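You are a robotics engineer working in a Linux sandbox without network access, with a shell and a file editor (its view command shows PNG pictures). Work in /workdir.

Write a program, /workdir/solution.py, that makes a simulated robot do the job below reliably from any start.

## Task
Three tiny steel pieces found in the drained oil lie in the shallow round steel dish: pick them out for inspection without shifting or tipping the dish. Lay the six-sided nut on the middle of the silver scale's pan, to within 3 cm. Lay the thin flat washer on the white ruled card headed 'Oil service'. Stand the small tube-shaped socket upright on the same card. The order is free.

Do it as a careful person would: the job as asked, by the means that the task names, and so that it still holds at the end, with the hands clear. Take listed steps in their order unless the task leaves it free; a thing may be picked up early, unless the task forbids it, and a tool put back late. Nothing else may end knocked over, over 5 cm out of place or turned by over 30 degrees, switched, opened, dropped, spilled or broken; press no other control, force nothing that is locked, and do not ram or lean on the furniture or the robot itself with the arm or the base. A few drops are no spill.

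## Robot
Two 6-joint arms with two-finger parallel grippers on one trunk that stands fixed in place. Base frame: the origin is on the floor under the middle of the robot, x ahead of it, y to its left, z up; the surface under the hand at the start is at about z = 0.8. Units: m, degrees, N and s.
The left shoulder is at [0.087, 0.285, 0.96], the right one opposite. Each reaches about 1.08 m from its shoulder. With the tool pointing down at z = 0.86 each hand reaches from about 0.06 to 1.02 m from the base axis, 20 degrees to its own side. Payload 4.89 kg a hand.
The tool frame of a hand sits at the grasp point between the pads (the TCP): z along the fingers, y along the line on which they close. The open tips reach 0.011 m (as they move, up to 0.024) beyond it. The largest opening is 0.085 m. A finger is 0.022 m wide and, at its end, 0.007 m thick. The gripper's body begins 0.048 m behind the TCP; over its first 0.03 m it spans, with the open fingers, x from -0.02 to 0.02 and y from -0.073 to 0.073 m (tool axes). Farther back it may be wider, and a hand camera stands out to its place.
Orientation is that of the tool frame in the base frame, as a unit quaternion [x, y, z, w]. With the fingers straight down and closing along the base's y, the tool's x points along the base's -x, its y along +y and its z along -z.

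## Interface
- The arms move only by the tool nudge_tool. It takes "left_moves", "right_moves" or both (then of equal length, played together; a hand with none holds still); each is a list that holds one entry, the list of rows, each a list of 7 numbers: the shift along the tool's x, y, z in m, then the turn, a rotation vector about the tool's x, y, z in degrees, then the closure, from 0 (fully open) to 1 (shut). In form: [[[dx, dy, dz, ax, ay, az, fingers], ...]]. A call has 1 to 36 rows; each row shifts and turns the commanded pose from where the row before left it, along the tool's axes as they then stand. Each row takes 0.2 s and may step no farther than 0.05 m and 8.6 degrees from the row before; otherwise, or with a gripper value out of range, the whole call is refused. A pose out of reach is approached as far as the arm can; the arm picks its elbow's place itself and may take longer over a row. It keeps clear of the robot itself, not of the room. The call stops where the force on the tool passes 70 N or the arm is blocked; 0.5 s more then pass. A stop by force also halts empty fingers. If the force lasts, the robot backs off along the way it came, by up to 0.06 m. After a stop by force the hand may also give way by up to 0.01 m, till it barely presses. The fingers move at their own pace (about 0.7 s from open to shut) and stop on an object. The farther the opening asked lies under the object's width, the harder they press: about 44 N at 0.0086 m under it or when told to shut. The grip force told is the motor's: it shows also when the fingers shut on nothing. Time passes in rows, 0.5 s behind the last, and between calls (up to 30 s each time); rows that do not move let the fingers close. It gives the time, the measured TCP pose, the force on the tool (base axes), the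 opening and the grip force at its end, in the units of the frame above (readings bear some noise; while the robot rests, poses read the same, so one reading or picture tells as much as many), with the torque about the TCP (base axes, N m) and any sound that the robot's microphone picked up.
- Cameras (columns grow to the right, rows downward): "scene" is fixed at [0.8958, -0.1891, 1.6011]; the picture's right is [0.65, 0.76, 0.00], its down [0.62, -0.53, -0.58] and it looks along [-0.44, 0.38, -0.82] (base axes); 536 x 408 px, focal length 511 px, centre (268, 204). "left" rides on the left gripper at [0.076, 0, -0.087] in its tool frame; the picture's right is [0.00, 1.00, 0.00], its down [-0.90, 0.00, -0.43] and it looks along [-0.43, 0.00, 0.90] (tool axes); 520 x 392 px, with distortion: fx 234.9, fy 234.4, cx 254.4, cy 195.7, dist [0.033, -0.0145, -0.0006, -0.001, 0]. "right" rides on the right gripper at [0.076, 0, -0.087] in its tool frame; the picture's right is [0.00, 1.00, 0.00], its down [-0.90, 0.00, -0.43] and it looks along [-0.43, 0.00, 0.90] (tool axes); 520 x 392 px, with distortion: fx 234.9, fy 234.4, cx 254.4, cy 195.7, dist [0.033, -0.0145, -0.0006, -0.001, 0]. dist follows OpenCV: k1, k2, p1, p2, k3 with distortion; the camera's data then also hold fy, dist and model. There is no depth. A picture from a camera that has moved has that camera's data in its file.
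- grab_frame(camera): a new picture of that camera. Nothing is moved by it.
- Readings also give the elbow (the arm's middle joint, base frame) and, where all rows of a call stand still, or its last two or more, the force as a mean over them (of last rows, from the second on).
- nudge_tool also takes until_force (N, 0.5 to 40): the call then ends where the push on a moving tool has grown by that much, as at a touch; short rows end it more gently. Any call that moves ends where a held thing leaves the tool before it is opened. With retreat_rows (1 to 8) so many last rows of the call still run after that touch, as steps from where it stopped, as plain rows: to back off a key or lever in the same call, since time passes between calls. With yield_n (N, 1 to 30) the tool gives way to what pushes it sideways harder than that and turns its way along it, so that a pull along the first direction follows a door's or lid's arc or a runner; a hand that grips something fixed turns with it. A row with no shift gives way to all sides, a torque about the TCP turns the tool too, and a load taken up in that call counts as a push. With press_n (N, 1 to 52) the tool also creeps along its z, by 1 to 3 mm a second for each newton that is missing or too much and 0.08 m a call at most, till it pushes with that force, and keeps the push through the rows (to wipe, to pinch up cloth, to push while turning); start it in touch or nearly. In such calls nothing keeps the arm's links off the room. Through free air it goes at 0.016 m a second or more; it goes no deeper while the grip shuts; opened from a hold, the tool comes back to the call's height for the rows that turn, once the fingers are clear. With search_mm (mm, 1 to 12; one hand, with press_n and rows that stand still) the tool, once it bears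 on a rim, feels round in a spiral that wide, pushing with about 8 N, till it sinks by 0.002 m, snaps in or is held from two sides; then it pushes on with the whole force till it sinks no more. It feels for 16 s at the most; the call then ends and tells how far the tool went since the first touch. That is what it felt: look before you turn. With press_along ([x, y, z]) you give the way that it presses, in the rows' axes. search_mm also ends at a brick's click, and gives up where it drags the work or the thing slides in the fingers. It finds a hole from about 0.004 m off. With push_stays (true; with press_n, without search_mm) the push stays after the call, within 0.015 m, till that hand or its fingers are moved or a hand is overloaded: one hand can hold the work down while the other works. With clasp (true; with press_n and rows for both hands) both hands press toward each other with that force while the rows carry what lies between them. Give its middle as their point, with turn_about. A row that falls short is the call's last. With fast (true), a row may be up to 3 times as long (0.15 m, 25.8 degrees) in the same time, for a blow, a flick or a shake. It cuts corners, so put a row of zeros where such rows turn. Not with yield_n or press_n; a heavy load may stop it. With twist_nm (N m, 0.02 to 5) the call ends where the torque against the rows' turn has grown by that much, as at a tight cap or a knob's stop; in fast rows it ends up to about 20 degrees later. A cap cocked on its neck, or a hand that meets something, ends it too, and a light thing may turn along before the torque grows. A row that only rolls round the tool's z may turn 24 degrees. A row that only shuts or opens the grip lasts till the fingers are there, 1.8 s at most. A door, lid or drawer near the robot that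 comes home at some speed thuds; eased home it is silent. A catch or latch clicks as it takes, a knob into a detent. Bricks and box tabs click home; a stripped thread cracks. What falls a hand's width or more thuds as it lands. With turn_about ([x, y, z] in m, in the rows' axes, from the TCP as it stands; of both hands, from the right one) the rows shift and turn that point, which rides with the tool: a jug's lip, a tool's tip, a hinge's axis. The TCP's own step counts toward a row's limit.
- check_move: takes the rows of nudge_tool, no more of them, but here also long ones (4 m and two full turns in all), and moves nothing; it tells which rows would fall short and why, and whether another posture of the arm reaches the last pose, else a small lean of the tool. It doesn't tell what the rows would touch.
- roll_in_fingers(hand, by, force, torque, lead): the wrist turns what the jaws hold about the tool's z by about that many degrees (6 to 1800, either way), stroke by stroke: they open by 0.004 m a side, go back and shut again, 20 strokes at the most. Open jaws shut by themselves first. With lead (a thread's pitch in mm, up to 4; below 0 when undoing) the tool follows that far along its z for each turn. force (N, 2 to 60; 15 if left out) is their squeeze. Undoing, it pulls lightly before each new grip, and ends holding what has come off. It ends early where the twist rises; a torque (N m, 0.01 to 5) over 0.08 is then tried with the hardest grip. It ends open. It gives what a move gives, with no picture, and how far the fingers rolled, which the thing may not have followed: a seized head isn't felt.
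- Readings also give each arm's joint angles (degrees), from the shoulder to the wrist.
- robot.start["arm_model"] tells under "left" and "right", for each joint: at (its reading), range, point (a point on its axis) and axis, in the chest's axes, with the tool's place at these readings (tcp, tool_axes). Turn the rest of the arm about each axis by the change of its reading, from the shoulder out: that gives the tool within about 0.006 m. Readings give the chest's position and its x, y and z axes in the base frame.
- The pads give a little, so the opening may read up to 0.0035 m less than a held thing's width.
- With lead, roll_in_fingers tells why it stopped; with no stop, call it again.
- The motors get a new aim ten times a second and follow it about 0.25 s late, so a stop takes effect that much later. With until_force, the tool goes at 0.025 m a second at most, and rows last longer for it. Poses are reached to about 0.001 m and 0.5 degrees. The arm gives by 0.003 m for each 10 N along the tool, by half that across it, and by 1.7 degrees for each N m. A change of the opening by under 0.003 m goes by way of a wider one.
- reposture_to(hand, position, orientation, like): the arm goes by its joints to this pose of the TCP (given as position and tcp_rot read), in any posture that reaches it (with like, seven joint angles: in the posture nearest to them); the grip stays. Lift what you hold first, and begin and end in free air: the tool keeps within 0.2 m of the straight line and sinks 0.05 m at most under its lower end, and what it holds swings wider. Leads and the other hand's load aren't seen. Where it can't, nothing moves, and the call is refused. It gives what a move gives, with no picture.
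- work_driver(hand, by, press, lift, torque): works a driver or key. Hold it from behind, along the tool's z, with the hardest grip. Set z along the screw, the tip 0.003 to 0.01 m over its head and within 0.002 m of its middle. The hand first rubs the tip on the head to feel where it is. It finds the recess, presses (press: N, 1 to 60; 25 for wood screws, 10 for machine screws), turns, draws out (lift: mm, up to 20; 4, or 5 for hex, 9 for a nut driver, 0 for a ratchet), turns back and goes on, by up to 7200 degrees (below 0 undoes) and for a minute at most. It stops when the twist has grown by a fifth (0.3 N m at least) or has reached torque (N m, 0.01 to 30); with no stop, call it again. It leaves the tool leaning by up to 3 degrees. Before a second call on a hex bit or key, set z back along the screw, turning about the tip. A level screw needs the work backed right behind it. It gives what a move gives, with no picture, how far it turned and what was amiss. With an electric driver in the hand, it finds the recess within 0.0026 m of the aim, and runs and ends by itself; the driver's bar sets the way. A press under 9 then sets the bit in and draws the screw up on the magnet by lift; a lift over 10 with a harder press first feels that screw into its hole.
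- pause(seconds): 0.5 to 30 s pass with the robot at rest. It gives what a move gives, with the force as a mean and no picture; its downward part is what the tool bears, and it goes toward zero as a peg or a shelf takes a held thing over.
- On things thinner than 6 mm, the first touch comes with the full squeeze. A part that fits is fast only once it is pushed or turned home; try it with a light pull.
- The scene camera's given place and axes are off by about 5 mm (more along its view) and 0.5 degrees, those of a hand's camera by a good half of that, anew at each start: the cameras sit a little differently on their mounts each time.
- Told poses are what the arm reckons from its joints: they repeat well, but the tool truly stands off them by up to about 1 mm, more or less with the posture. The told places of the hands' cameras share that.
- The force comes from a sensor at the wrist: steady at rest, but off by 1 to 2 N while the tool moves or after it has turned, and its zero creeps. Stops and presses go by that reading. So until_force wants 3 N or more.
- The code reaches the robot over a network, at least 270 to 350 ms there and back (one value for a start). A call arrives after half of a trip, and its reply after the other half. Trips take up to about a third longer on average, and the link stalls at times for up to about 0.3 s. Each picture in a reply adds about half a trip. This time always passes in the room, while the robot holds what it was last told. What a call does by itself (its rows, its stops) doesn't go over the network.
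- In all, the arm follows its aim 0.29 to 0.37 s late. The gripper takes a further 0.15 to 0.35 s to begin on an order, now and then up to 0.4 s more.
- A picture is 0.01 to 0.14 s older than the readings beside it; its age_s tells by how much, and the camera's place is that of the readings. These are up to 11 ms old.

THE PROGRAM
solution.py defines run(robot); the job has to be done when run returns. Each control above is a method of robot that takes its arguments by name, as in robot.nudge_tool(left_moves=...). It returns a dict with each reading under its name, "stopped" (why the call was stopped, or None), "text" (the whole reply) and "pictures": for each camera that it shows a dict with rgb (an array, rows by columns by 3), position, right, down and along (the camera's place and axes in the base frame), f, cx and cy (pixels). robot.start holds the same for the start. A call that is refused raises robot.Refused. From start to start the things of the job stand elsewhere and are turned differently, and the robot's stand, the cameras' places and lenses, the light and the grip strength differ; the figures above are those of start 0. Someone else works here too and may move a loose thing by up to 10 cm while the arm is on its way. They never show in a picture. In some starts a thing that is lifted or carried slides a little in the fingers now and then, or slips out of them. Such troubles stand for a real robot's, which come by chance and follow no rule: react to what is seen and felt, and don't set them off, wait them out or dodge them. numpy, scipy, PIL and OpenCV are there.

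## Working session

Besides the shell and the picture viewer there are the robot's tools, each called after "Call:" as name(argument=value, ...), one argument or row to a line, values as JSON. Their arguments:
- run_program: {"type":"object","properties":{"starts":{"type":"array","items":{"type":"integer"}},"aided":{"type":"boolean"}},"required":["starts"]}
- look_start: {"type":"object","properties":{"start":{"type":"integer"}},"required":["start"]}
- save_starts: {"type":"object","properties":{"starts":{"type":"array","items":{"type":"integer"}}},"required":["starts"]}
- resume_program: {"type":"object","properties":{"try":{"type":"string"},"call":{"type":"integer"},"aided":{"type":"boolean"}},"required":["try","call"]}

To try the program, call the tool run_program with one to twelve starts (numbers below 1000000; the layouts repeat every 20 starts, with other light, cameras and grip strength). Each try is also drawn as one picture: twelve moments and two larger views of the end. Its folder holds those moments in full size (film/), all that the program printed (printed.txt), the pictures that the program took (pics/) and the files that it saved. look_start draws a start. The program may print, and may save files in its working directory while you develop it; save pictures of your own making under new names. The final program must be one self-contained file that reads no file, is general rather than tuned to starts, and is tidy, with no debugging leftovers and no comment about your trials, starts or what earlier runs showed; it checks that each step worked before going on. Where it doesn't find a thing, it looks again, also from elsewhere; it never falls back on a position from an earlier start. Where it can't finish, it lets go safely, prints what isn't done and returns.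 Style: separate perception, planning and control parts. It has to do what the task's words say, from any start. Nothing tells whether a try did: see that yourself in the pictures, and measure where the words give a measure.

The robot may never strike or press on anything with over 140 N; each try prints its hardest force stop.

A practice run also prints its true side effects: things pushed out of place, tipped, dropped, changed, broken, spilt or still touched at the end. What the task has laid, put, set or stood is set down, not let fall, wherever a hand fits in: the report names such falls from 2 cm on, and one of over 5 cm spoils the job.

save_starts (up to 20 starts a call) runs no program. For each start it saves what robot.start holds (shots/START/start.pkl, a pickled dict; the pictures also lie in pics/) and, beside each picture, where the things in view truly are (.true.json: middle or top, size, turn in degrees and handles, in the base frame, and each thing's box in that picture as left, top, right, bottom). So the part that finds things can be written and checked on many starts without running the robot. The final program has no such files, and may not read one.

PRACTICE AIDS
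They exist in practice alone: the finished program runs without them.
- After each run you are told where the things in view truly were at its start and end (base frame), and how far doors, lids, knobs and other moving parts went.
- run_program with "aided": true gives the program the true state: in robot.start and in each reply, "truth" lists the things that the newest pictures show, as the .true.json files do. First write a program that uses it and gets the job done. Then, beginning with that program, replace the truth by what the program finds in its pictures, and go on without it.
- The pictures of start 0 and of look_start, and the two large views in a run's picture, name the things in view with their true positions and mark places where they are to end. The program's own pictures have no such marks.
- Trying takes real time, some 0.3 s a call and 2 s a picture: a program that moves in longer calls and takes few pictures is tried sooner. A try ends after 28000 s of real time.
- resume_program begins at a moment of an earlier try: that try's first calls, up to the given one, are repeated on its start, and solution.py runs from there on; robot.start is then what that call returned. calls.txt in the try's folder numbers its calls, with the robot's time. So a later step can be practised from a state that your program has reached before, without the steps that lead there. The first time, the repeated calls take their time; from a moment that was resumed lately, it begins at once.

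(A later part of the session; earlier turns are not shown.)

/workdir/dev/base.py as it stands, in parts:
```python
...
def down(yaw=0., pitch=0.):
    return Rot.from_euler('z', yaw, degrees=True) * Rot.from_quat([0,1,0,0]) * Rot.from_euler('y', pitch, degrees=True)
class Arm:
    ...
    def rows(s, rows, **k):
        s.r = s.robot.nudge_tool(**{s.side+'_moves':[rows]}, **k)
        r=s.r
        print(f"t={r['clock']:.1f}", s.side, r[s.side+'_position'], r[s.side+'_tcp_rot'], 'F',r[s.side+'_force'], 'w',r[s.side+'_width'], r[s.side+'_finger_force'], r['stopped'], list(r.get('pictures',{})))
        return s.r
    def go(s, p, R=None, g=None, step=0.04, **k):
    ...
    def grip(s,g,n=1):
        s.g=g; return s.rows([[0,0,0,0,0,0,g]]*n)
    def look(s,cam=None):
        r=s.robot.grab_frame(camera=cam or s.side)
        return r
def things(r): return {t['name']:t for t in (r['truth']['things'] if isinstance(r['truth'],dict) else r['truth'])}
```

```bash
cd /workdir; ls runs/002_start0 runs/002_start0/pics; grep -v -E '^(left_|right_|chest|clock|left joints|right joints|stopped)' runs/002_start0/printed.txt | cut -c1-170
```

```text
runs/002_start0:
calls.txt
film
film.png
pics
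printed.txt
solution.py

runs/002_start0/pics:
000_left.json
000_left.png
000_right.json
000_right.png
000_scene.json
000_scene.png
004_left.json
004_left.png
006_left.json
006_left.png
008_left.json
008_left.png
016_left.json
016_left.png
021_left.json
021_left.png
023_left.json
023_left.png
025_left.json
025_left.png
029_left.json
029_left.png
034_left.json
034_left.png
037_left.json
037_left.png
038_scene.json
038_scene.png
040_left.json
040_left.png
048_left.json
048_left.png
051_left.json
051_left.png
054_left.json
054_left.png
059_left.json
059_left.png
062_left.json
062_left.png
063_scene.json
063_scene.png
065_left.json
065_left.png
073_left.json
073_left.png
075_left.json
075_left.png
079_left.json
079_left.png
084_left.json
084_left.png
087_left.json
087_left.png
088_scene.json
088_scene.png
090_left.json
090_left.png
098_left.json
098_left.png
100_left.json
100_left.png
t=2.5 right [0.4496, -0.4199, 1.1001] [0.0, 1.0, 0.002, 0.003] F [0.0, 0.1, -0.1] w 0.0852 0.1 None []
t=5.3 left [0.5105, 0.0501, 0.9698] [0.001, 1.0, 0.002, 0.0] F [-0.1, 0.6, -0.2] w 0.0852 0.1 None []
taken
dict_keys(['stopped', 'text', 'taken', 'truth', 'pictures'])
t=7.4 left [0.5314, 0.0498, 0.8849] [0.001, 1.0, 0.0, 0.0] F [-0.5, 0.2, 0.1] w 0.0852 0.1 None []
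t=9.4 left [0.5872, 0.0509, 0.8847] [-0.002, 1.0, -0.002, 0.0] F [-0.3, 0.1, 0.2] w 0.0852 0.0 None []
t=11.3 left [0.5106, 0.0495, 0.8853] [-0.002, 1.0, -0.001, 0.002] F [-0.9, 0.1, 0.0] w 0.0852 0.1 None []
t=12.9 left [0.5108, 0.0495, 0.8854] [-0.002, 1.0, -0.001, 0.001] F [-0.9, -0.2, -0.1] w 0.0684 0.1 None []
t=14.5 left [0.5109, 0.0495, 0.8854] [-0.002, 1.0, -0.001, 0.001] F [-0.8, 0.4, -0.1] w 0.0512 0.2 None []
t=16.1 left [0.5109, 0.0495, 0.8854] [-0.002, 1.0, -0.001, 0.001] F [-0.7, -0.1, -0.1] w 0.0424 0.0 None []
t=17.5 left [0.5109, 0.0495, 0.8854] [-0.002, 1.0, -0.001, 0.001] F [-0.8, 0.4, -0.2] w 0.0344 0.0 None []
t=19.6 left [0.5109, 0.0495, 0.8854] [-0.002, 1.0, -0.001, 0.001] F [-0.6, 0.3, -0.5] w 0.0252 0.0 None []
t=21.0 left [0.5108, 0.0495, 0.8854] [-0.002, 1.0, -0.001, 0.001] F [-0.6, 0.3, -0.7] w 0.0172 0.0 None []
t=22.6 left [0.5109, 0.0495, 0.8854] [-0.002, 1.0, -0.001, 0.001] F [-0.3, 0.3, -0.3] w 0.0 31.7 None []
t=24.9 left [0.5109, 0.0495, 0.8854] [-0.002, 1.0, -0.001, 0.001] F [-0.6, 0.3, 0.0] w 0.038 0.1 None []
t=27.2 left [0.4806, 0.0651, 0.8846] [0.26, 0.966, 0.0, 0.0] F [-2.2, -2.5, -1.0] w 0.038 0.1 None []
t=28.9 left [0.481, 0.0651, 0.8845] [0.26, 0.966, 0.0, -0.001] F [-2.3, -1.9, -1.6] w 0.038 0.0 None []
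t=30.7 left [0.4811, 0.0651, 0.8457] [0.26, 0.966, 0.0, -0.001] F [-2.3, -2.1, -0.8] w 0.038 0.1 None []
t=34.4 left [0.4816, 0.0649, 0.8368] [0.26, 0.966, 0.0, -0.001] F [-0.1, -0.1, -0.2] w 0.038 0.1 stopped in row 12 (left hand): the force on the tool changed by as much a
t=35.6 left [0.4814, 0.065, 0.8376] [0.26, 0.966, 0.0, -0.001] F [0.5, 0.1, 0.0] w 0.038 0.1 None []
t=37.4 left [0.4814, 0.065, 0.8381] [0.26, 0.966, 0.0, 0.0] F [-0.3, 0.0, 0.9] w 0.0148 43.6 None []
t=39.9 left [0.4806, 0.0653, 0.8851] [0.26, 0.966, 0.0, -0.001] F [0.1, 0.7, -0.6] w 0.0148 43.8 None []
{'name': 'wrench socket', 'centre': [0.48, 0.066, 0.875], 'size': [0.018, 0.018, 0.028], 'yaw': -86.0, 'tilt': 0, 'foot_top_z': [0.86, 0.889]}
t=44.3 left [0.553, 0.2798, 0.8853] [-0.001, 1.0, 0.0, -0.001] F [2.3, 2.0, -0.3] w 0.0148 43.9 None []
t=46.9 left [0.5531, 0.2798, 0.8327] [-0.001, 1.0, 0.0, -0.001] F [2.4, 1.7, 0.1] w 0.0148 44.5 None []
t=49.6 left [0.5531, 0.2798, 0.8268] [-0.001, 1.0, 0.0, -0.001] F [-0.6, 0.4, 0.5] w 0.0148 43.3 stopped in row 9 (left hand): the force on the tool changed by as much as
t=50.8 left [0.5531, 0.2797, 0.8278] [-0.001, 1.0, 0.0, -0.001] F [-0.9, 0.1, -1.0] w 0.0148 43.6 None []
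t=52.4 left [0.5531, 0.2796, 0.8279] [-0.001, 1.0, 0.0, -0.001] F [-0.8, 0.1, -0.9] w 0.0388 0.1 None []
t=54.6 left [0.5527, 0.2805, 0.885] [-0.001, 1.0, 0.0, -0.001] F [0.0, 0.5, -0.5] w 0.0388 0.1 None []
t=58.5 left [0.511, 0.025, 0.8839] [-0.707, 0.708, 0.002, 0.003] F [5.6, 5.5, 2.2] w 0.0388 0.2 None []
t=60.1 left [0.511, 0.0251, 0.8853] [-0.706, 0.708, -0.004, -0.001] F [6.0, 5.9, 1.4] w 0.0388 0.0 None []
t=62.1 left [0.5112, 0.0251, 0.8452] [-0.706, 0.708, -0.004, -0.001] F [5.8, 5.2, 1.8] w 0.0388 0.1 None []
t=65.9 left [0.5112, 0.0249, 0.8368] [-0.706, 0.708, -0.003, -0.002] F [0.3, 0.1, 0.2] w 0.0388 0.0 stopped in row 12 (left hand): the force on the tool changed by as muc
t=67.1 left [0.5111, 0.0248, 0.8379] [-0.706, 0.708, -0.004, -0.001] F [0.5, -0.5, -0.2] w 0.0388 0.1 None []
t=68.9 left [0.5112, 0.0248, 0.8385] [-0.706, 0.708, -0.003, -0.002] F [0.2, -0.5, 1.8] w 0.016 44.0 None []
t=71.4 left [0.5107, 0.0252, 0.8842] [-0.706, 0.708, -0.004, -0.001] F [0.0, -0.1, -0.3] w 0.016 43.7 None []
{'name': 'nut', 'centre': [0.511, 0.025, 0.864], 'size': [0.019, 0.016, 0.008], 'yaw': -90.0, 'tilt': 0, 'foot_top_z': [0.86, 0.868]}
t=76.5 left [0.7688, 0.2012, 0.8848] [-0.003, 1.0, 0.002, -0.003] F [-5.4, -5.0, -1.6] w 0.016 43.7 None []
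t=78.8 left [0.769, 0.2, 0.8506] [-0.003, 1.0, 0.002, -0.002] F [-5.5, -5.5, -1.9] w 0.016 43.4 None []
t=81.9 left [0.7691, 0.1999, 0.8426] [-0.003, 1.0, 0.002, -0.002] F [0.4, 0.3, 0.6] w 0.016 43.5 stopped in row 11 (left hand): the force on the tool changed by as much a
t=83.1 left [0.7692, 0.2001, 0.8436] [-0.003, 1.0, 0.002, -0.002] F [-0.1, 0.3, 0.1] w 0.016 43.9 None []
t=84.7 left [0.7692, 0.2001, 0.8436] [-0.003, 1.0, 0.002, -0.002] F [0.3, 0.4, 0.7] w 0.0384 0.1 None []
t=86.7 left [0.7687, 0.1995, 0.885] [-0.003, 1.0, 0.002, -0.002] F [-0.7, 0.8, -0.5] w 0.0384 0.1 None []
t=89.6 left [0.5305, 0.0762, 0.8847] [-0.42, 0.907, -0.001, 0.002] F [3.9, 3.1, 1.3] w 0.0384 0.1 None []
t=91.4 left [0.5308, 0.0742, 0.8848] [-0.423, 0.906, -0.001, 0.001] F [3.5, 4.1, 0.9] w 0.0384 0.1 None []
t=93.2 left [0.5307, 0.0756, 0.8457] [-0.423, 0.906, 0.0, 0.001] F [3.5, 3.5, 1.5] w 0.0384 0.2 None []
t=96.7 left [0.5315, 0.0751, 0.8367] [-0.423, 0.906, 0.0, 0.001] F [0.3, 0.1, 0.8] w 0.0384 0.2 stopped in row 11 (left hand): the force on the tool changed by as much as
t=97.9 left [0.5315, 0.0751, 0.8379] [-0.423, 0.906, -0.001, 0.001] F [0.3, -0.1, 0.5] w 0.0384 0.1 None []
t=99.9 left [0.5312, 0.075, 0.8407] [-0.423, 0.906, 0.001, -0.002] F [-0.1, -0.5, 1.8] w 0.0 31.9 stopped in row 1 (left hand): the held thing left the tool; the commande
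t=102.3 left [0.531, 0.0748, 0.8851] [-0.423, 0.906, 0.0, -0.002] F [0.1, -0.3, -0.3] w 0.0 32.7 None []
{'name': 'washer', 'centre': [0.521, 0.084, 0.815], 'size': [0.024, 0.024, 0.003], 'yaw': -88.0, 'tilt': 0, 'foot_top_z': [0.814, 0.817]}
t=106.4 left [0.5024, 0.2798, 0.8851] [0.0, 1.0, -0.002, -0.001] F [-3.4, -3.9, -0.8] w 0.0 32.3 None []
t=109.1 left [0.5034, 0.2805, 0.833] [-0.001, 1.0, -0.001, -0.002] F [-3.5, -3.2, -0.7] w 0.0 32.2 None []
t=111.8 left [0.5032, 0.2803, 0.8262] [-0.001, 1.0, -0.001, -0.001] F [0.3, 0.1, 0.2] w 0.0 33.7 stopped in row 10 (left hand): the force on the tool changed by as much a
t=113.0 left [0.503, 0.2804, 0.8275] [-0.001, 1.0, -0.001, -0.002] F [0.1, 0.1, 0.1] w 0.0 32.2 None []
t=114.8 left [0.5031, 0.2804, 0.8275] [-0.001, 1.0, -0.001, -0.002] F [0.0, -0.2, 0.1] w 0.038 0.1 None []
t=117.0 left [0.5028, 0.2799, 0.8849] [-0.001, 1.0, -0.001, -0.001] F [0.4, -0.5, -0.5] w 0.038 0.1 None []
t=119.1 left [0.5028, 0.2798, 0.9848] [-0.001, 1.0, -0.001, -0.001] F [0.6, -0.5, -0.7] w 0.038 0.0 None []
```

```bash
cd /workdir; cat > dev/mont.py <<'E'
import sys,glob
from PIL import Image, ImageDraw
def mont(fs,out,cols=3,scale=1.0):
    W,H=int(536*scale),int(408*scale)
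    M=Image.new('RGB',(W*cols,H*((len(fs)+cols-1)//cols)))
    for i,f in enumerate(fs):
        im=Image.open(f).convert('RGB'); im=im.resize((int(im.width*scale),int(im.height*scale)),Image.LANCZOS)
        ImageDraw.Draw(im).text((3,3),f.replace('runs/','').replace('/pics',''),fill=(255,255,0))
        M.paste(im,(W*(i%cols),H*(i//cols)))
    M.save(out)
if __name__=='__main__':
    mont(sys.argv[3:],'/workdir/dev/m.png',int(sys.argv[1]),float(sys.argv[2]))
E
python dev/mont.py 3 1 $(ls runs/002_start0/pics/*left.png | head -12)
```

```text
(no output)
```

View /workdir/dev/m.png

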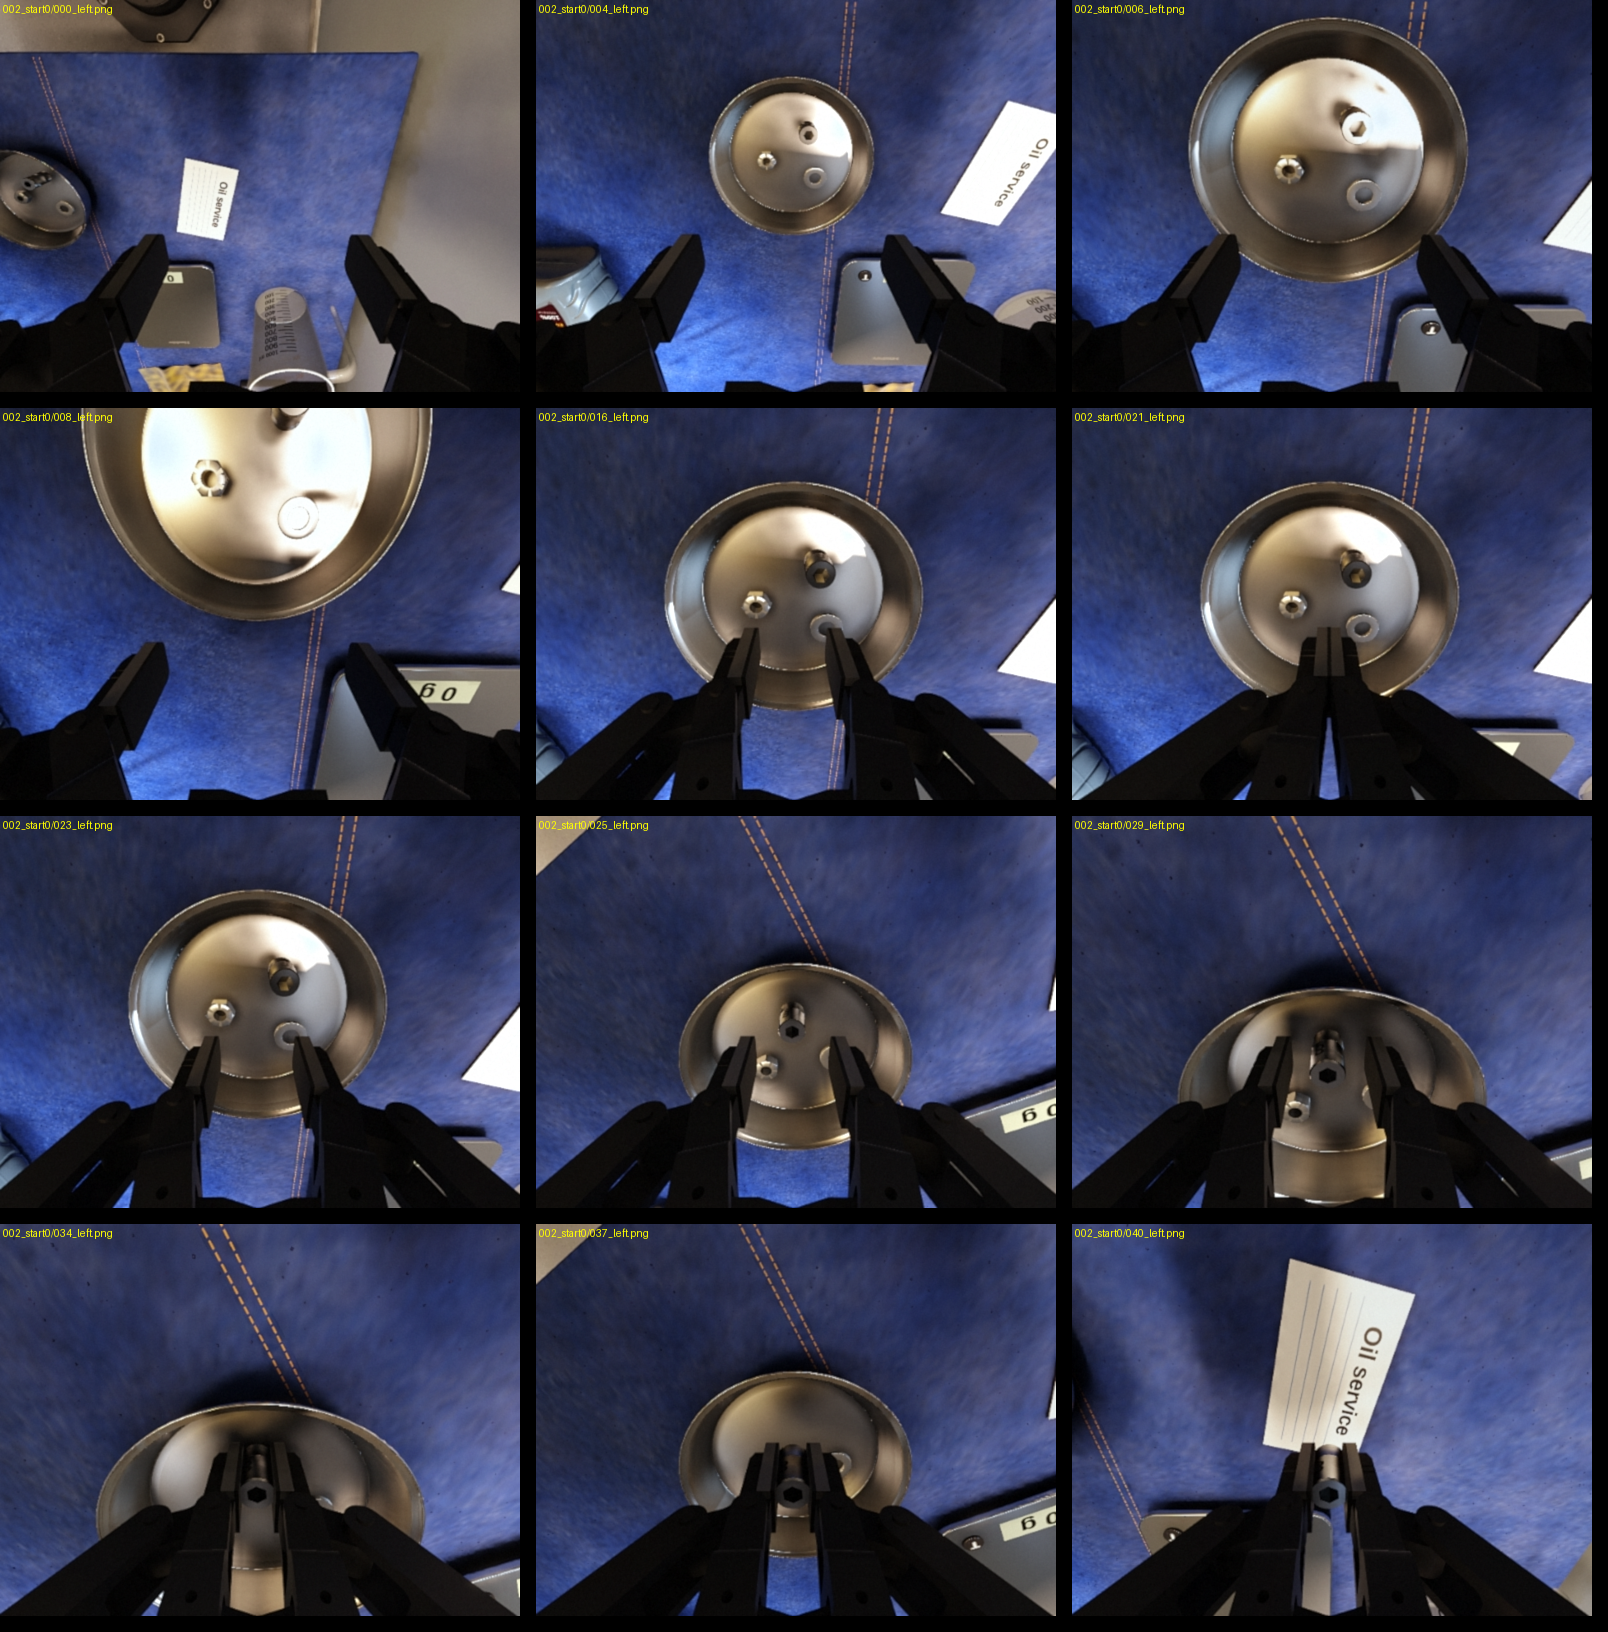

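```bash
cd /workdir; cat > dev/crop.py <<'E'
import sys
from PIL import Image, ImageDraw
x0,y0,x1,y1,s,cols=map(int,sys.argv[1:7]); fs=sys.argv[7:]
W,H=(x1-x0)*s,(y1-y0)*s
M=Image.new('RGB',(W*cols,H*((len(fs)+cols-1)//cols)))
for i,f in enumerate(fs):
    im=Image.open(f).convert('RGB').crop((x0,y0,x1,y1)).resize((W,H),Image.BICUBIC).point(lambda v:255*(v/255)**0.7)
    ImageDraw.Draw(im).text((3,3),f.replace('runs/','').replace('/pics',''),fill=(255,255,0))
    M.paste(im,(W*(i%cols),H*(i//cols)))
M.save('/workdir/dev/m.png')
E
P=runs/002_start0/pics; python dev/crop.py 190 170 330 300 3 3 $P/0{54,59,75,79,84,87}_left.png; cat runs/002_start0/calls.txt | sed -n 80,88p | cut -c1-250; ls runs/002_start0/film
```

```text
80 119.1 s nudge_tool
81 119.4 s grab_frame
00_0s.png
01_11s.png
02_23s.png
03_34s.png
04_41s.png
05_52s.png
06_71s.png
07_79s.png
08_90s.png
09_102s.png
10_109s.png
11_120s.png
```

View /workdir/dev/m.png

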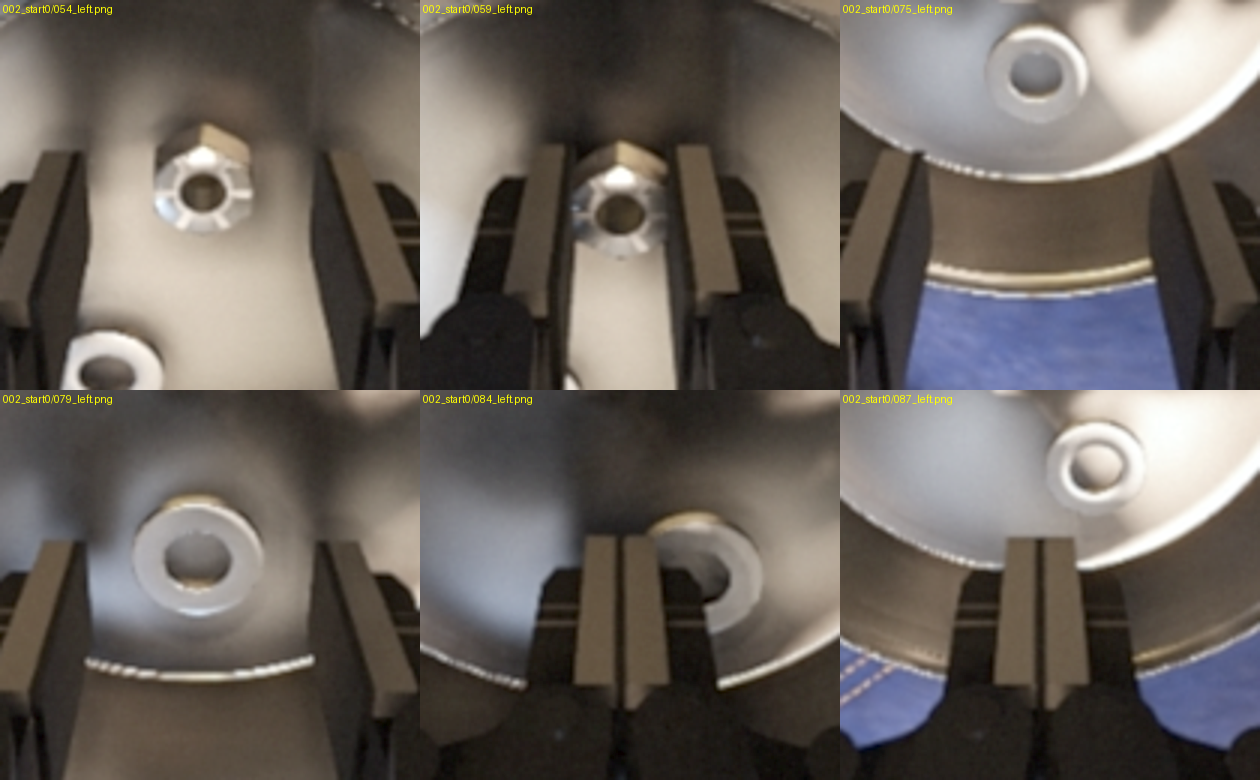

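```bash
cd /workdir; sed -i 's/        print(f"t=/        if s.v: print(f"t=/; s/        s.n=0/        s.v=False/' dev/base.py; cat dev/base.py > solution.py; cat >> solution.py <<'E'
def G(w): return float(np.clip(1-w/0.085,0,1))
def st(L,tag):
    r=L.r; print('   ',tag,r['left_position'],r['left_force'],r['left_width'],r['left_finger_force'],(r['stopped'] or '')[:70])
def run(robot):
    T=things(robot.start)
    L,Rr=Arm(robot,'left'),Arm(robot,'right')
    Rr.go([0.45,-0.42,1.1])
    name='washer'
    c=np.array(T[name]['centre'])
    L.go([c[0],c[1],0.885],down(50),g=G(.034)); T.update(things(L.look()))
    for lift,w,press in [(0.0,0.021,0),(0.0005,0.021,0),(0.001,0.021,0),(0,0.018,0),(0,0.021,3),(0,0.014,3),(0,0.014,0),(0,0.0225,0)]:
        print('TRY',lift,w,press)
        c=np.array(T[name]['centre'])
        L.go([c[0],c[1],0.845],down(50),step=0.01,g=G(.034))
        L.go([c[0],c[1],0.842],down(50))
        r=L.go([c[0],c[1],0.83],step=0.001,until_force=3); st(L,'touch')
        if lift: L.go(L.p+[0,0,lift])
        L.g=G(w)
        if press: L.rows([[0,0,0,0,0,0,L.g]]*6,press_n=press)
        else: L.grip(G(w))
        st(L,'grip')
        L.go([c[0],c[1],0.86],step=0.005); st(L,'up'); print('   ',things(L.r).get(name))
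        L.go([c[0],c[1]-0.02,0.875],step=0.02); L.go([c[0],c[1],0.86],step=0.02); st(L,'moved')
        print('   ',things(L.look()).get(name))
        L.go([0.531,0.075,0.843],step=0.01)
        r=L.go([0.531,0.075,0.83],step=0.001,until_force=3); st(L,'down')
        L.go(L.p+[0,0,0.0005])
        L.grip(G(.034))
        L.go([0.531,0.075,0.86],step=0.01); T.update(things(L.look())); print('   ',T[name]['centre'],T['steel parts dish']['centre'])
E
```

```text
(no output)
```

Call:
run_program(
  starts=[0],
  aided=true,
)

```text
start 0: the program ran to its end; ended at 179 s after 117 calls; force stops 0; side effects: none; picture: runs/003_start0/film.png
truly, at the start (base frame, m): nut middle [0.511, 0.025, 0.818], turned -90.0 degrees; kitchen scale pan top [0.769, 0.2, 0.818], turned -90.0 degrees; washer middle [0.531, 0.075, 0.815], turned -90.0 degrees; index card middle [0.528, 0.28, 0.801], turned -14.0 degrees; wrench socket middle [0.481, 0.065, 0.828], turned -90.0 degrees; steel parts dish middle [0.511, 0.05, 0.821], turned -90.0 degrees; short tape strip middle [0.687, -0.26, 0.868], turned -93.0 degrees; long tape strip middle [0.738, -0.252, 0.868], turned -93.0 degrees; taped engine oil bottle middle [0.745, -0.233, 0.835], turned -93.0 degrees; kinked tape strip middle [0.762, -0.262, 0.867], turned -93.0 degrees; oil type note middle [0.661, -0.334, 0.8], its own corners [[0.639, -0.286, 0.8], [0.638, -0.382, 0.802], [0.683, -0.383, 0.8], [0.684, -0.287, 0.8]], 100% lying open; measuring jug middle [0.751, 0.42, 0.872], turned 110.0 degrees; long funnel middle [0.734, -0.358, 0.824], turned 118.0 degrees; kitchen scale tare button middle [0.665, 0.145, 0.819], slid to -0.0 (shut 0.0, open 0.002); oil bottle cap middle [0.857, -0.224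, 0.835], turned -93.0 degrees; kitchen scale middle [0.751, 0.2, 0.809], turned -90.0 degrees
truly, at the end (base frame, m): nut middle [0.511, 0.025, 0.818], turned -90.0 degrees; kitchen scale pan top [0.769, 0.2, 0.818], turned -90.0 degrees; washer middle [0.531, 0.075, 0.815], turned -85.0 degrees; index card middle [0.528, 0.28, 0.801], turned -14.0 degrees; wrench socket middle [0.481, 0.065, 0.828], turned -90.0 degrees; steel parts dish middle [0.511, 0.05, 0.821], turned -90.0 degrees; kitchen scale tare button middle [0.665, 0.145, 0.819], slid to -0.0 (shut 0.0, open 0.002); kitchen scale middle [0.751, 0.2, 0.809], turned -90.0 degrees; taped engine oil bottle middle [0.745, -0.233, 0.835], turned -93.0 degrees; oil type note middle [0.661, -0.334, 0.8], its own corners [[0.639, -0.286, 0.8], [0.638, -0.382, 0.802], [0.683, -0.383, 0.8], [0.684, -0.287, 0.8]], 100% lying open; long tape strip middle [0.738, -0.252, 0.868], turned -93.0 degrees; measuring jug middle [0.751, 0.42, 0.872], turned 110.0 degrees; kinked tape strip middle [0.762, -0.262, 0.867], turned -93.0 degrees; long funnel middle [0.734, -0.358, 0.824], turned 118.0 degrees; oil bottle cap middle [0.857, -0.224, 0.835], turned -93.0 degrees
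truly, parts that move: kitchen scale tare button slides from 0 (shut) to 2 (open) mm: -0 at the start, -0 to -0 on the way, -0 at the end
): the force on the tool changed by as much
    [0.531, 0.074, 0.815] [0.511, 0.05, 0.821]
TRY 0 0.014 3
    touch [0.5312, 0.0739, 0.8373] [-0.2, -0.2, 0.3] 0.034 0.3 stopped in row 9 (left hand): the force on the tool changed by as much
    grip [0.5311, 0.0742, 0.838] [-0.4, -0.1, 2.6] 0.0232 37.1 
    up [0.5312, 0.0731, 0.8587] [-0.3, -0.5, -0.7] 0.0232 36.8 
    {'name': 'washer', 'centre': [0.531, 0.073, 0.836], 'size': [0.024, 0.024, 0.003], 'yaw': -86.0, 'tilt': 0, 'foot_top_z': [0.834, 0.837]}
    moved [0.5309, 0.0737, 0.8609] [0.0, -1.0, -0.6] 0.0232 36.9 
    {'name': 'washer', 'centre': [0.531, 0.074, 0.838], 'size': [0.024, 0.024, 0.003], 'yaw': -86.0, 'tilt': 0, 'foot_top_z': [0.836, 0.839]}
    down [0.5311, 0.0747, 0.8382] [0.2, -0.2, 0.4] 0.0232 36.7 stopped in row 7 (left hand): the force on the tool changed by as much
    [0.531, 0.075, 0.815] [0.511, 0.05, 0.821]
TRY 0 0.014 0
    touch [0.5308, 0.0749, 0.8371] [0.0, -0.2, 0.9] 0.0344 0.1 stopped in row 7 (left hand): the force on the tool changed by as much
    grip [0.5309, 0.0748, 0.838] [0.5, -0.6, 2.7] 0.0232 35.3 
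    up [0.5314, 0.0756, 0.8592] [0.6, 0.4, -0.2] 0.0232 34.6 
    {'name': 'washer', 'centre': [0.531, 0.076, 0.836], 'size': [0.024, 0.024, 0.003], 'yaw': -85.0, 'tilt': 0, 'foot_top_z': [0.835, 0.837]}
    moved [0.5309, 0.0752, 0.8599] [0.0, -0.1, -0.1] 0.0232 35.3 
    {'name': 'washer', 'centre': [0.531, 0.076, 0.837], 'size': [0.024, 0.024, 0.003], 'yaw': -85.0, 'tilt': 0, 'foot_top_z': [0.836, 0.839]}
    down [0.5312, 0.0756, 0.8381] [0.0, 0.2, 0.7] 0.0232 34.6 stopped in row 9 (left hand): the force on the tool changed by as much
    [0.531, 0.076, 0.815] [0.511, 0.05, 0.821]
TRY 0 0.0225 0
    touch [0.5309, 0.0757, 0.8371] [0.5, 0.1, 0.7] 0.0344 0.0 stopped in row 8 (left hand): the force on the tool changed by as much
    grip [0.5311, 0.0758, 0.8381] [0.0, 0.0, 2.5] 0.0232 2.5 
    up [0.5311, 0.076, 0.8591] [-0.6, 0.3, -0.7] 0.0232 3.3 
    {'name': 'washer', 'centre': [0.531, 0.076, 0.836], 'size': [0.024, 0.024, 0.003], 'yaw': -85.0, 'tilt': 0, 'foot_top_z': [0.835, 0.837]}
    moved [0.5313, 0.0763, 0.8601] [-0.4, 0.0, 0.3] 0.0232 3.3 
    {'name': 'washer', 'centre': [0.531, 0.076, 0.837], 'size': [0.024, 0.024, 0.003], 'yaw': -85.0, 'tilt': 0, 'foot_top_z': [0.836, 0.838]}
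    down [0.531, 0.0745, 0.8381] [-0.3, -0.2, 0.8] 0.0232 3.1 stopped in row 8 (left hand): the force on the tool changed by as much
    [0.531, 0.075, 0.815] [0.511, 0.05, 0.821]
```

```bash
cd /workdir; cat runs/003*/printed.txt | sed "s/'name': 'washer', //; s/'size': [^]]*], //"
```

```text
TRY 0.0 0.021 0
    touch [0.5316, 0.0745, 0.8373] [-0.8, -0.2, 0.7] 0.0344 0.0 stopped in row 9 (left hand): the force on the tool changed by as much
    grip [0.5314, 0.0747, 0.838] [-1.0, -0.7, 2.3] 0.0236 7.2 
    up [0.5309, 0.0753, 0.8591] [-0.4, 0.0, -1.2] 0.0236 6.8 
    {'centre': [0.531, 0.075, 0.836], 'yaw': -90.0, 'tilt': 0, 'foot_top_z': [0.835, 0.838]}
    moved [0.5315, 0.0745, 0.8601] [-0.3, -0.9, -0.8] 0.0236 7.6 
    {'centre': [0.531, 0.074, 0.837], 'yaw': -90.0, 'tilt': 0, 'foot_top_z': [0.836, 0.839]}
    down [0.5313, 0.0748, 0.8381] [0.0, -0.1, 0.5] 0.0236 7.5 stopped in row 8 (left hand): the force on the tool changed by as much
    [0.531, 0.075, 0.815] [0.511, 0.05, 0.821]
TRY 0.0005 0.021 0
    touch [0.5309, 0.0756, 0.8371] [-0.5, 0.3, 0.6] 0.0344 0.0 stopped in row 8 (left hand): the force on the tool changed by as much
    grip [0.5309, 0.0751, 0.838] [-0.8, 0.4, 2.6] 0.0236 8.6 
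    up [0.5306, 0.0746, 0.86] [0.3, -0.1, -0.3] 0.0236 8.7 
    {'centre': [0.53, 0.074, 0.837], 'yaw': -89.0, 'tilt': 0, 'foot_top_z': [0.836, 0.838]}
    moved [0.5315, 0.0758, 0.8601] [-0.3, 0.1, -0.5] 0.0236 8.0 
    {'centre': [0.531, 0.076, 0.837], 'yaw': -89.0, 'tilt': 0, 'foot_top_z': [0.836, 0.838]}
    down [0.5309, 0.0748, 0.8381] [0.2, 0.6, 0.4] 0.0236 8.1 stopped in row 8 (left hand): the force on the tool changed by as much
    [0.531, 0.075, 0.815] [0.511, 0.05, 0.821]
TRY 0.001 0.021 0
    touch [0.5315, 0.0748, 0.8374] [0.2, 0.7, 0.8] 0.034 0.1 stopped in row 8 (left hand): the force on the tool changed by as much
    grip [0.5313, 0.0747, 0.8385] [-0.2, -0.2, 0.3] 0.0236 8.4 
    up [0.5309, 0.0751, 0.8597] [-0.1, 0.0, -0.5] 0.0236 8.1 
    {'centre': [0.53, 0.075, 0.837], 'yaw': -88.0, 'tilt': 0, 'foot_top_z': [0.835, 0.838]}
    moved [0.531, 0.0749, 0.8601] [0.4, -0.2, -0.1] 0.0236 8.6 
    {'centre': [0.53, 0.075, 0.837], 'yaw': -88.0, 'tilt': 0, 'foot_top_z': [0.836, 0.839]}
    down [0.5311, 0.0754, 0.838] [-0.3, 0.7, 0.5] 0.0236 8.2 stopped in row 8 (left hand): the force on the tool changed by as much
    [0.531, 0.075, 0.815] [0.511, 0.05, 0.821]
TRY 0 0.018 0
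    touch [0.5307, 0.0748, 0.8373] [0.1, -0.2, 0.7] 0.034 0.0 stopped in row 9 (left hand): the force on the tool changed by as much
    grip [0.5307, 0.0747, 0.838] [0.3, 0.0, 3.2] 0.0232 21.5 
    up [0.5311, 0.0755, 0.859] [0.4, 0.0, -1.2] 0.0232 21.5 
    {'centre': [0.531, 0.076, 0.836], 'yaw': -86.0, 'tilt': 0, 'foot_top_z': [0.835, 0.838]}
    moved [0.531, 0.075, 0.8603] [0.5, -0.4, -0.8] 0.0232 21.2 
    {'centre': [0.531, 0.075, 0.837], 'yaw': -86.0, 'tilt': 0, 'foot_top_z': [0.836, 0.839]}
    down [0.5309, 0.0746, 0.8385] [0.5, 0.4, 0.0] 0.0232 21.2 stopped in row 7 (left hand): the force on the tool changed by as much
    [0.531, 0.075, 0.815] [0.511, 0.05, 0.821]
TRY 0 0.021 3
    touch [0.531, 0.0752, 0.8373] [0.1, 0.0, 0.4] 0.0344 0.0 stopped in row 9 (left hand): the force on the tool changed by as much
    grip [0.5313, 0.0752, 0.8382] [-0.1, 0.0, 2.3] 0.0232 10.0 
    up [0.5312, 0.0752, 0.8592] [0.0, -0.4, -1.1] 0.0232 9.6 
    {'centre': [0.531, 0.075, 0.836], 'yaw': -86.0, 'tilt': 0, 'foot_top_z': [0.835, 0.838]}
    moved [0.531, 0.0749, 0.8597] [-0.3, -0.1, -0.8] 0.0232 10.2 
    {'centre': [0.531, 0.075, 0.837], 'yaw': -86.0, 'tilt': 0, 'foot_top_z': [0.835, 0.838]}
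    down [0.531, 0.0746, 0.8381] [-0.8, -0.1, 1.2] 0.0232 10.3 stopped in row 7 (left hand): the force on the tool changed by as much
    [0.531, 0.074, 0.815] [0.511, 0.05, 0.821]
TRY 0 0.014 3
    touch [0.5312, 0.0739, 0.8373] [-0.2, -0.2, 0.3] 0.034 0.3 stopped in row 9 (left hand): the force on the tool changed by as much
    grip [0.5311, 0.0742, 0.838] [-0.4, -0.1, 2.6] 0.0232 37.1 
    up [0.5312, 0.0731, 0.8587] [-0.3, -0.5, -0.7] 0.0232 36.8 
    {'centre': [0.531, 0.073, 0.836], 'yaw': -86.0, 'tilt': 0, 'foot_top_z': [0.834, 0.837]}
    moved [0.5309, 0.0737, 0.8609] [0.0, -1.0, -0.6] 0.0232 36.9 
    {'centre': [0.531, 0.074, 0.838], 'yaw': -86.0, 'tilt': 0, 'foot_top_z': [0.836, 0.839]}
    down [0.5311, 0.0747, 0.8382] [0.2, -0.2, 0.4] 0.0232 36.7 stopped in row 7 (left hand): the force on the tool changed by as much
    [0.531, 0.075, 0.815] [0.511, 0.05, 0.821]
TRY 0 0.014 0
    touch [0.5308, 0.0749, 0.8371] [0.0, -0.2, 0.9] 0.0344 0.1 stopped in row 7 (left hand): the force on the tool changed by as much
    grip [0.5309, 0.0748, 0.838] [0.5, -0.6, 2.7] 0.0232 35.3 
    up [0.5314, 0.0756, 0.8592] [0.6, 0.4, -0.2] 0.0232 34.6 
    {'centre': [0.531, 0.076, 0.836], 'yaw': -85.0, 'tilt': 0, 'foot_top_z': [0.835, 0.837]}
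    moved [0.5309, 0.0752, 0.8599] [0.0, -0.1, -0.1] 0.0232 35.3 
    {'centre': [0.531, 0.076, 0.837], 'yaw': -85.0, 'tilt': 0, 'foot_top_z': [0.836, 0.839]}
    down [0.5312, 0.0756, 0.8381] [0.0, 0.2, 0.7] 0.0232 34.6 stopped in row 9 (left hand): the force on the tool changed by as much
    [0.531, 0.076, 0.815] [0.511, 0.05, 0.821]
TRY 0 0.0225 0
    touch [0.5309, 0.0757, 0.8371] [0.5, 0.1, 0.7] 0.0344 0.0 stopped in row 8 (left hand): the force on the tool changed by as much
    grip [0.5311, 0.0758, 0.8381] [0.0, 0.0, 2.5] 0.0232 2.5 
    up [0.5311, 0.076, 0.8591] [-0.6, 0.3, -0.7] 0.0232 3.3 
    {'centre': [0.531, 0.076, 0.836], 'yaw': -85.0, 'tilt': 0, 'foot_top_z': [0.835, 0.837]}
    moved [0.5313, 0.0763, 0.8601] [-0.4, 0.0, 0.3] 0.0232 3.3 
    {'centre': [0.531, 0.076, 0.837], 'yaw': -85.0, 'tilt': 0, 'foot_top_z': [0.836, 0.838]}
    down [0.531, 0.0745, 0.8381] [-0.3, -0.2, 0.8] 0.0232 3.1 stopped in row 8 (left hand): the force on the tool changed by as much
    [0.531, 0.075, 0.815] [0.511, 0.05, 0.821]
```

```bash
cd /workdir; cat dev/base.py > solution.py; cat >> solution.py <<'E'
def G(w): return float(np.clip(1-w/0.085,0,1))
KEY=['nut','washer','wrench socket','index card','steel parts dish','kitchen scale pan','measuring jug']
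class A(Arm):
    def setup(s):
        s.T=things(s.robot.start); s.held=None; s.log=[]; s.f=open('log.txt','w')
    def upd(s,r,tag):
        for k,t in things(r).items():
            if k in s.T and k!=s.held and k in KEY:
                a,b=[np.array(x.get('centre',x.get('top'))) for x in (s.T[k],t)]
                if np.linalg.norm(a-b)>0.0025: print('MOVED',k,a,b,s.T[k].get('yaw'),t.get('yaw'),t.get('tilt'),'t',s.r['clock'],'tcp',s.p)
            s.T[k]=t
    def rows(s,rows,**k):
        r=Arm.rows(s,rows,**k); s.upd(r,'')
        h=s.T.get(s.held)
        print(r['clock'],r['left_position'],r['left_force'],r['left_width'],r['left_finger_force'],(r['stopped'] or '')[:70],s.held,h and (np.round(np.array(h['centre'])-s.p,4),h['tilt']),[ (k,r[k]) for k in r if 'sound' in k or 'heard' in k],file=s.f,flush=True)
        return r
    def shot(s,tag,cam='left'):
        r=s.look(cam); s.upd(r,tag)
        s.log.append(dict(tag=tag,cam=cam,pic=r['pictures'][cam],T=dict(s.T),seen=list(things(r)),p=s.p,q=s.R.as_quat(),w=s.r['left_width']))
    def c(s,k): t=s.T[k]; return np.array(t.get('centre',t.get('top')))
    def view(s,tag,c,z,yaw,lean=10):
        R=down(yaw); off=0.076-(z+0.087-c[2])*np.tan(np.radians(lean))
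        p=np.array([c[0],c[1],z])-R.apply([off,0,0])
        s.go(p,R); s.shot(tag)
def run(robot):
    L,Rr=A(robot,'left'),Arm(robot,'right'); L.setup()
    try: job(L,Rr)
    finally: pickle.dump(L.log,open('views.pkl','wb'))
def job(L,Rr):
    Rr.go([0.45,-0.42,1.1]); L.shot('scene','scene')
    for yaw in (-75,0,75): L.view('card',L.c('index card'),0.98,yaw)
    L.view('scale',L.c('kitchen scale pan'),0.98,0,15)
    L.view('dishhi',L.c('steel parts dish'),0.98,0)
    for yaw,lean in ((-60,14),(0,18),(60,14)): L.view('dish',L.c('steel parts dish'),0.875,yaw,lean)
    for name,w,op in [('nut',0.010,0.030),('washer',0.019,0.034),('wrench socket',0.010,0.032)]:
      for attempt in range(3):
        for it in range(3):
            c=L.c(name); d=L.c('steel parts dish'); foot=L.T[name]['foot_top_z'][0]
            yaw=(np.degrees(np.arctan2(*(c-d)[1::-1]))+90)%180-90
            if name=='nut': yaw+=(L.T[name]['yaw']-yaw+30)%60-30
            L.go([c[0],c[1],0.88],down(yaw),g=G(op)); L.shot('above '+name)
            if np.linalg.norm(c-L.c(name))>0.002: continue
            L.go([c[0],c[1],foot+0.023+0.012],down(yaw),step=0.015); L.shot('hover '+name)
            if np.linalg.norm(c-L.c(name))<0.002: break
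            L.go([c[0],c[1],0.88])
        L.go([c[0],c[1],foot+0.018],step=0.0015,until_force=3)
        L.go(L.p+[0,0,0.0005]); L.held=name
        L.grip(G(w))
        L.go([c[0],c[1],0.873],step=0.01)
        card=L.T['index card']; a=np.radians(card['yaw']); u=np.array([np.cos(a),np.sin(a),0])
        def goal(): return L.c('kitchen scale pan') if name=='nut' else L.c('index card')+u*(0.026 if name=='washer' else -0.026)
        g=goal()
        ok=lambda: L.r['left_width']>w+0.002
        if ok(): L.go([g[0],g[1],0.873],down(0),step=0.025); L.shot('carry '+name)
        g=goal()
        if ok(): L.go([g[0],g[1],g[2]+0.034],step=0.015)
        if ok(): L.go([g[0],g[1],g[2]+0.018],step=0.0015,until_force=3)
        good=ok()
        if good: L.go(L.p+[0,0,0.0005]); L.grip(G(op))
        else: print('LOST',name,L.r['clock'],L.p,L.T[name])
        L.go([*L.p[:2],0.88],step=0.015); L.held=None; L.g=0
        if not good: L.shot('lost '+name,'scene'); L.view('losthi '+name,L.c(name),0.98,0)
        for yaw,lean in ((0,18),(45,10)): L.view(('done ' if good else 'lost ')+name,L.c(name),0.875,yaw,lean)
        if good: print(name,np.round(L.c(name)-g,3),L.T[name]['tilt']); break
    L.go(L.p+[0,0,0.12])
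E
cp solution.py dev/collect1.py
```

```text
(no output)
```

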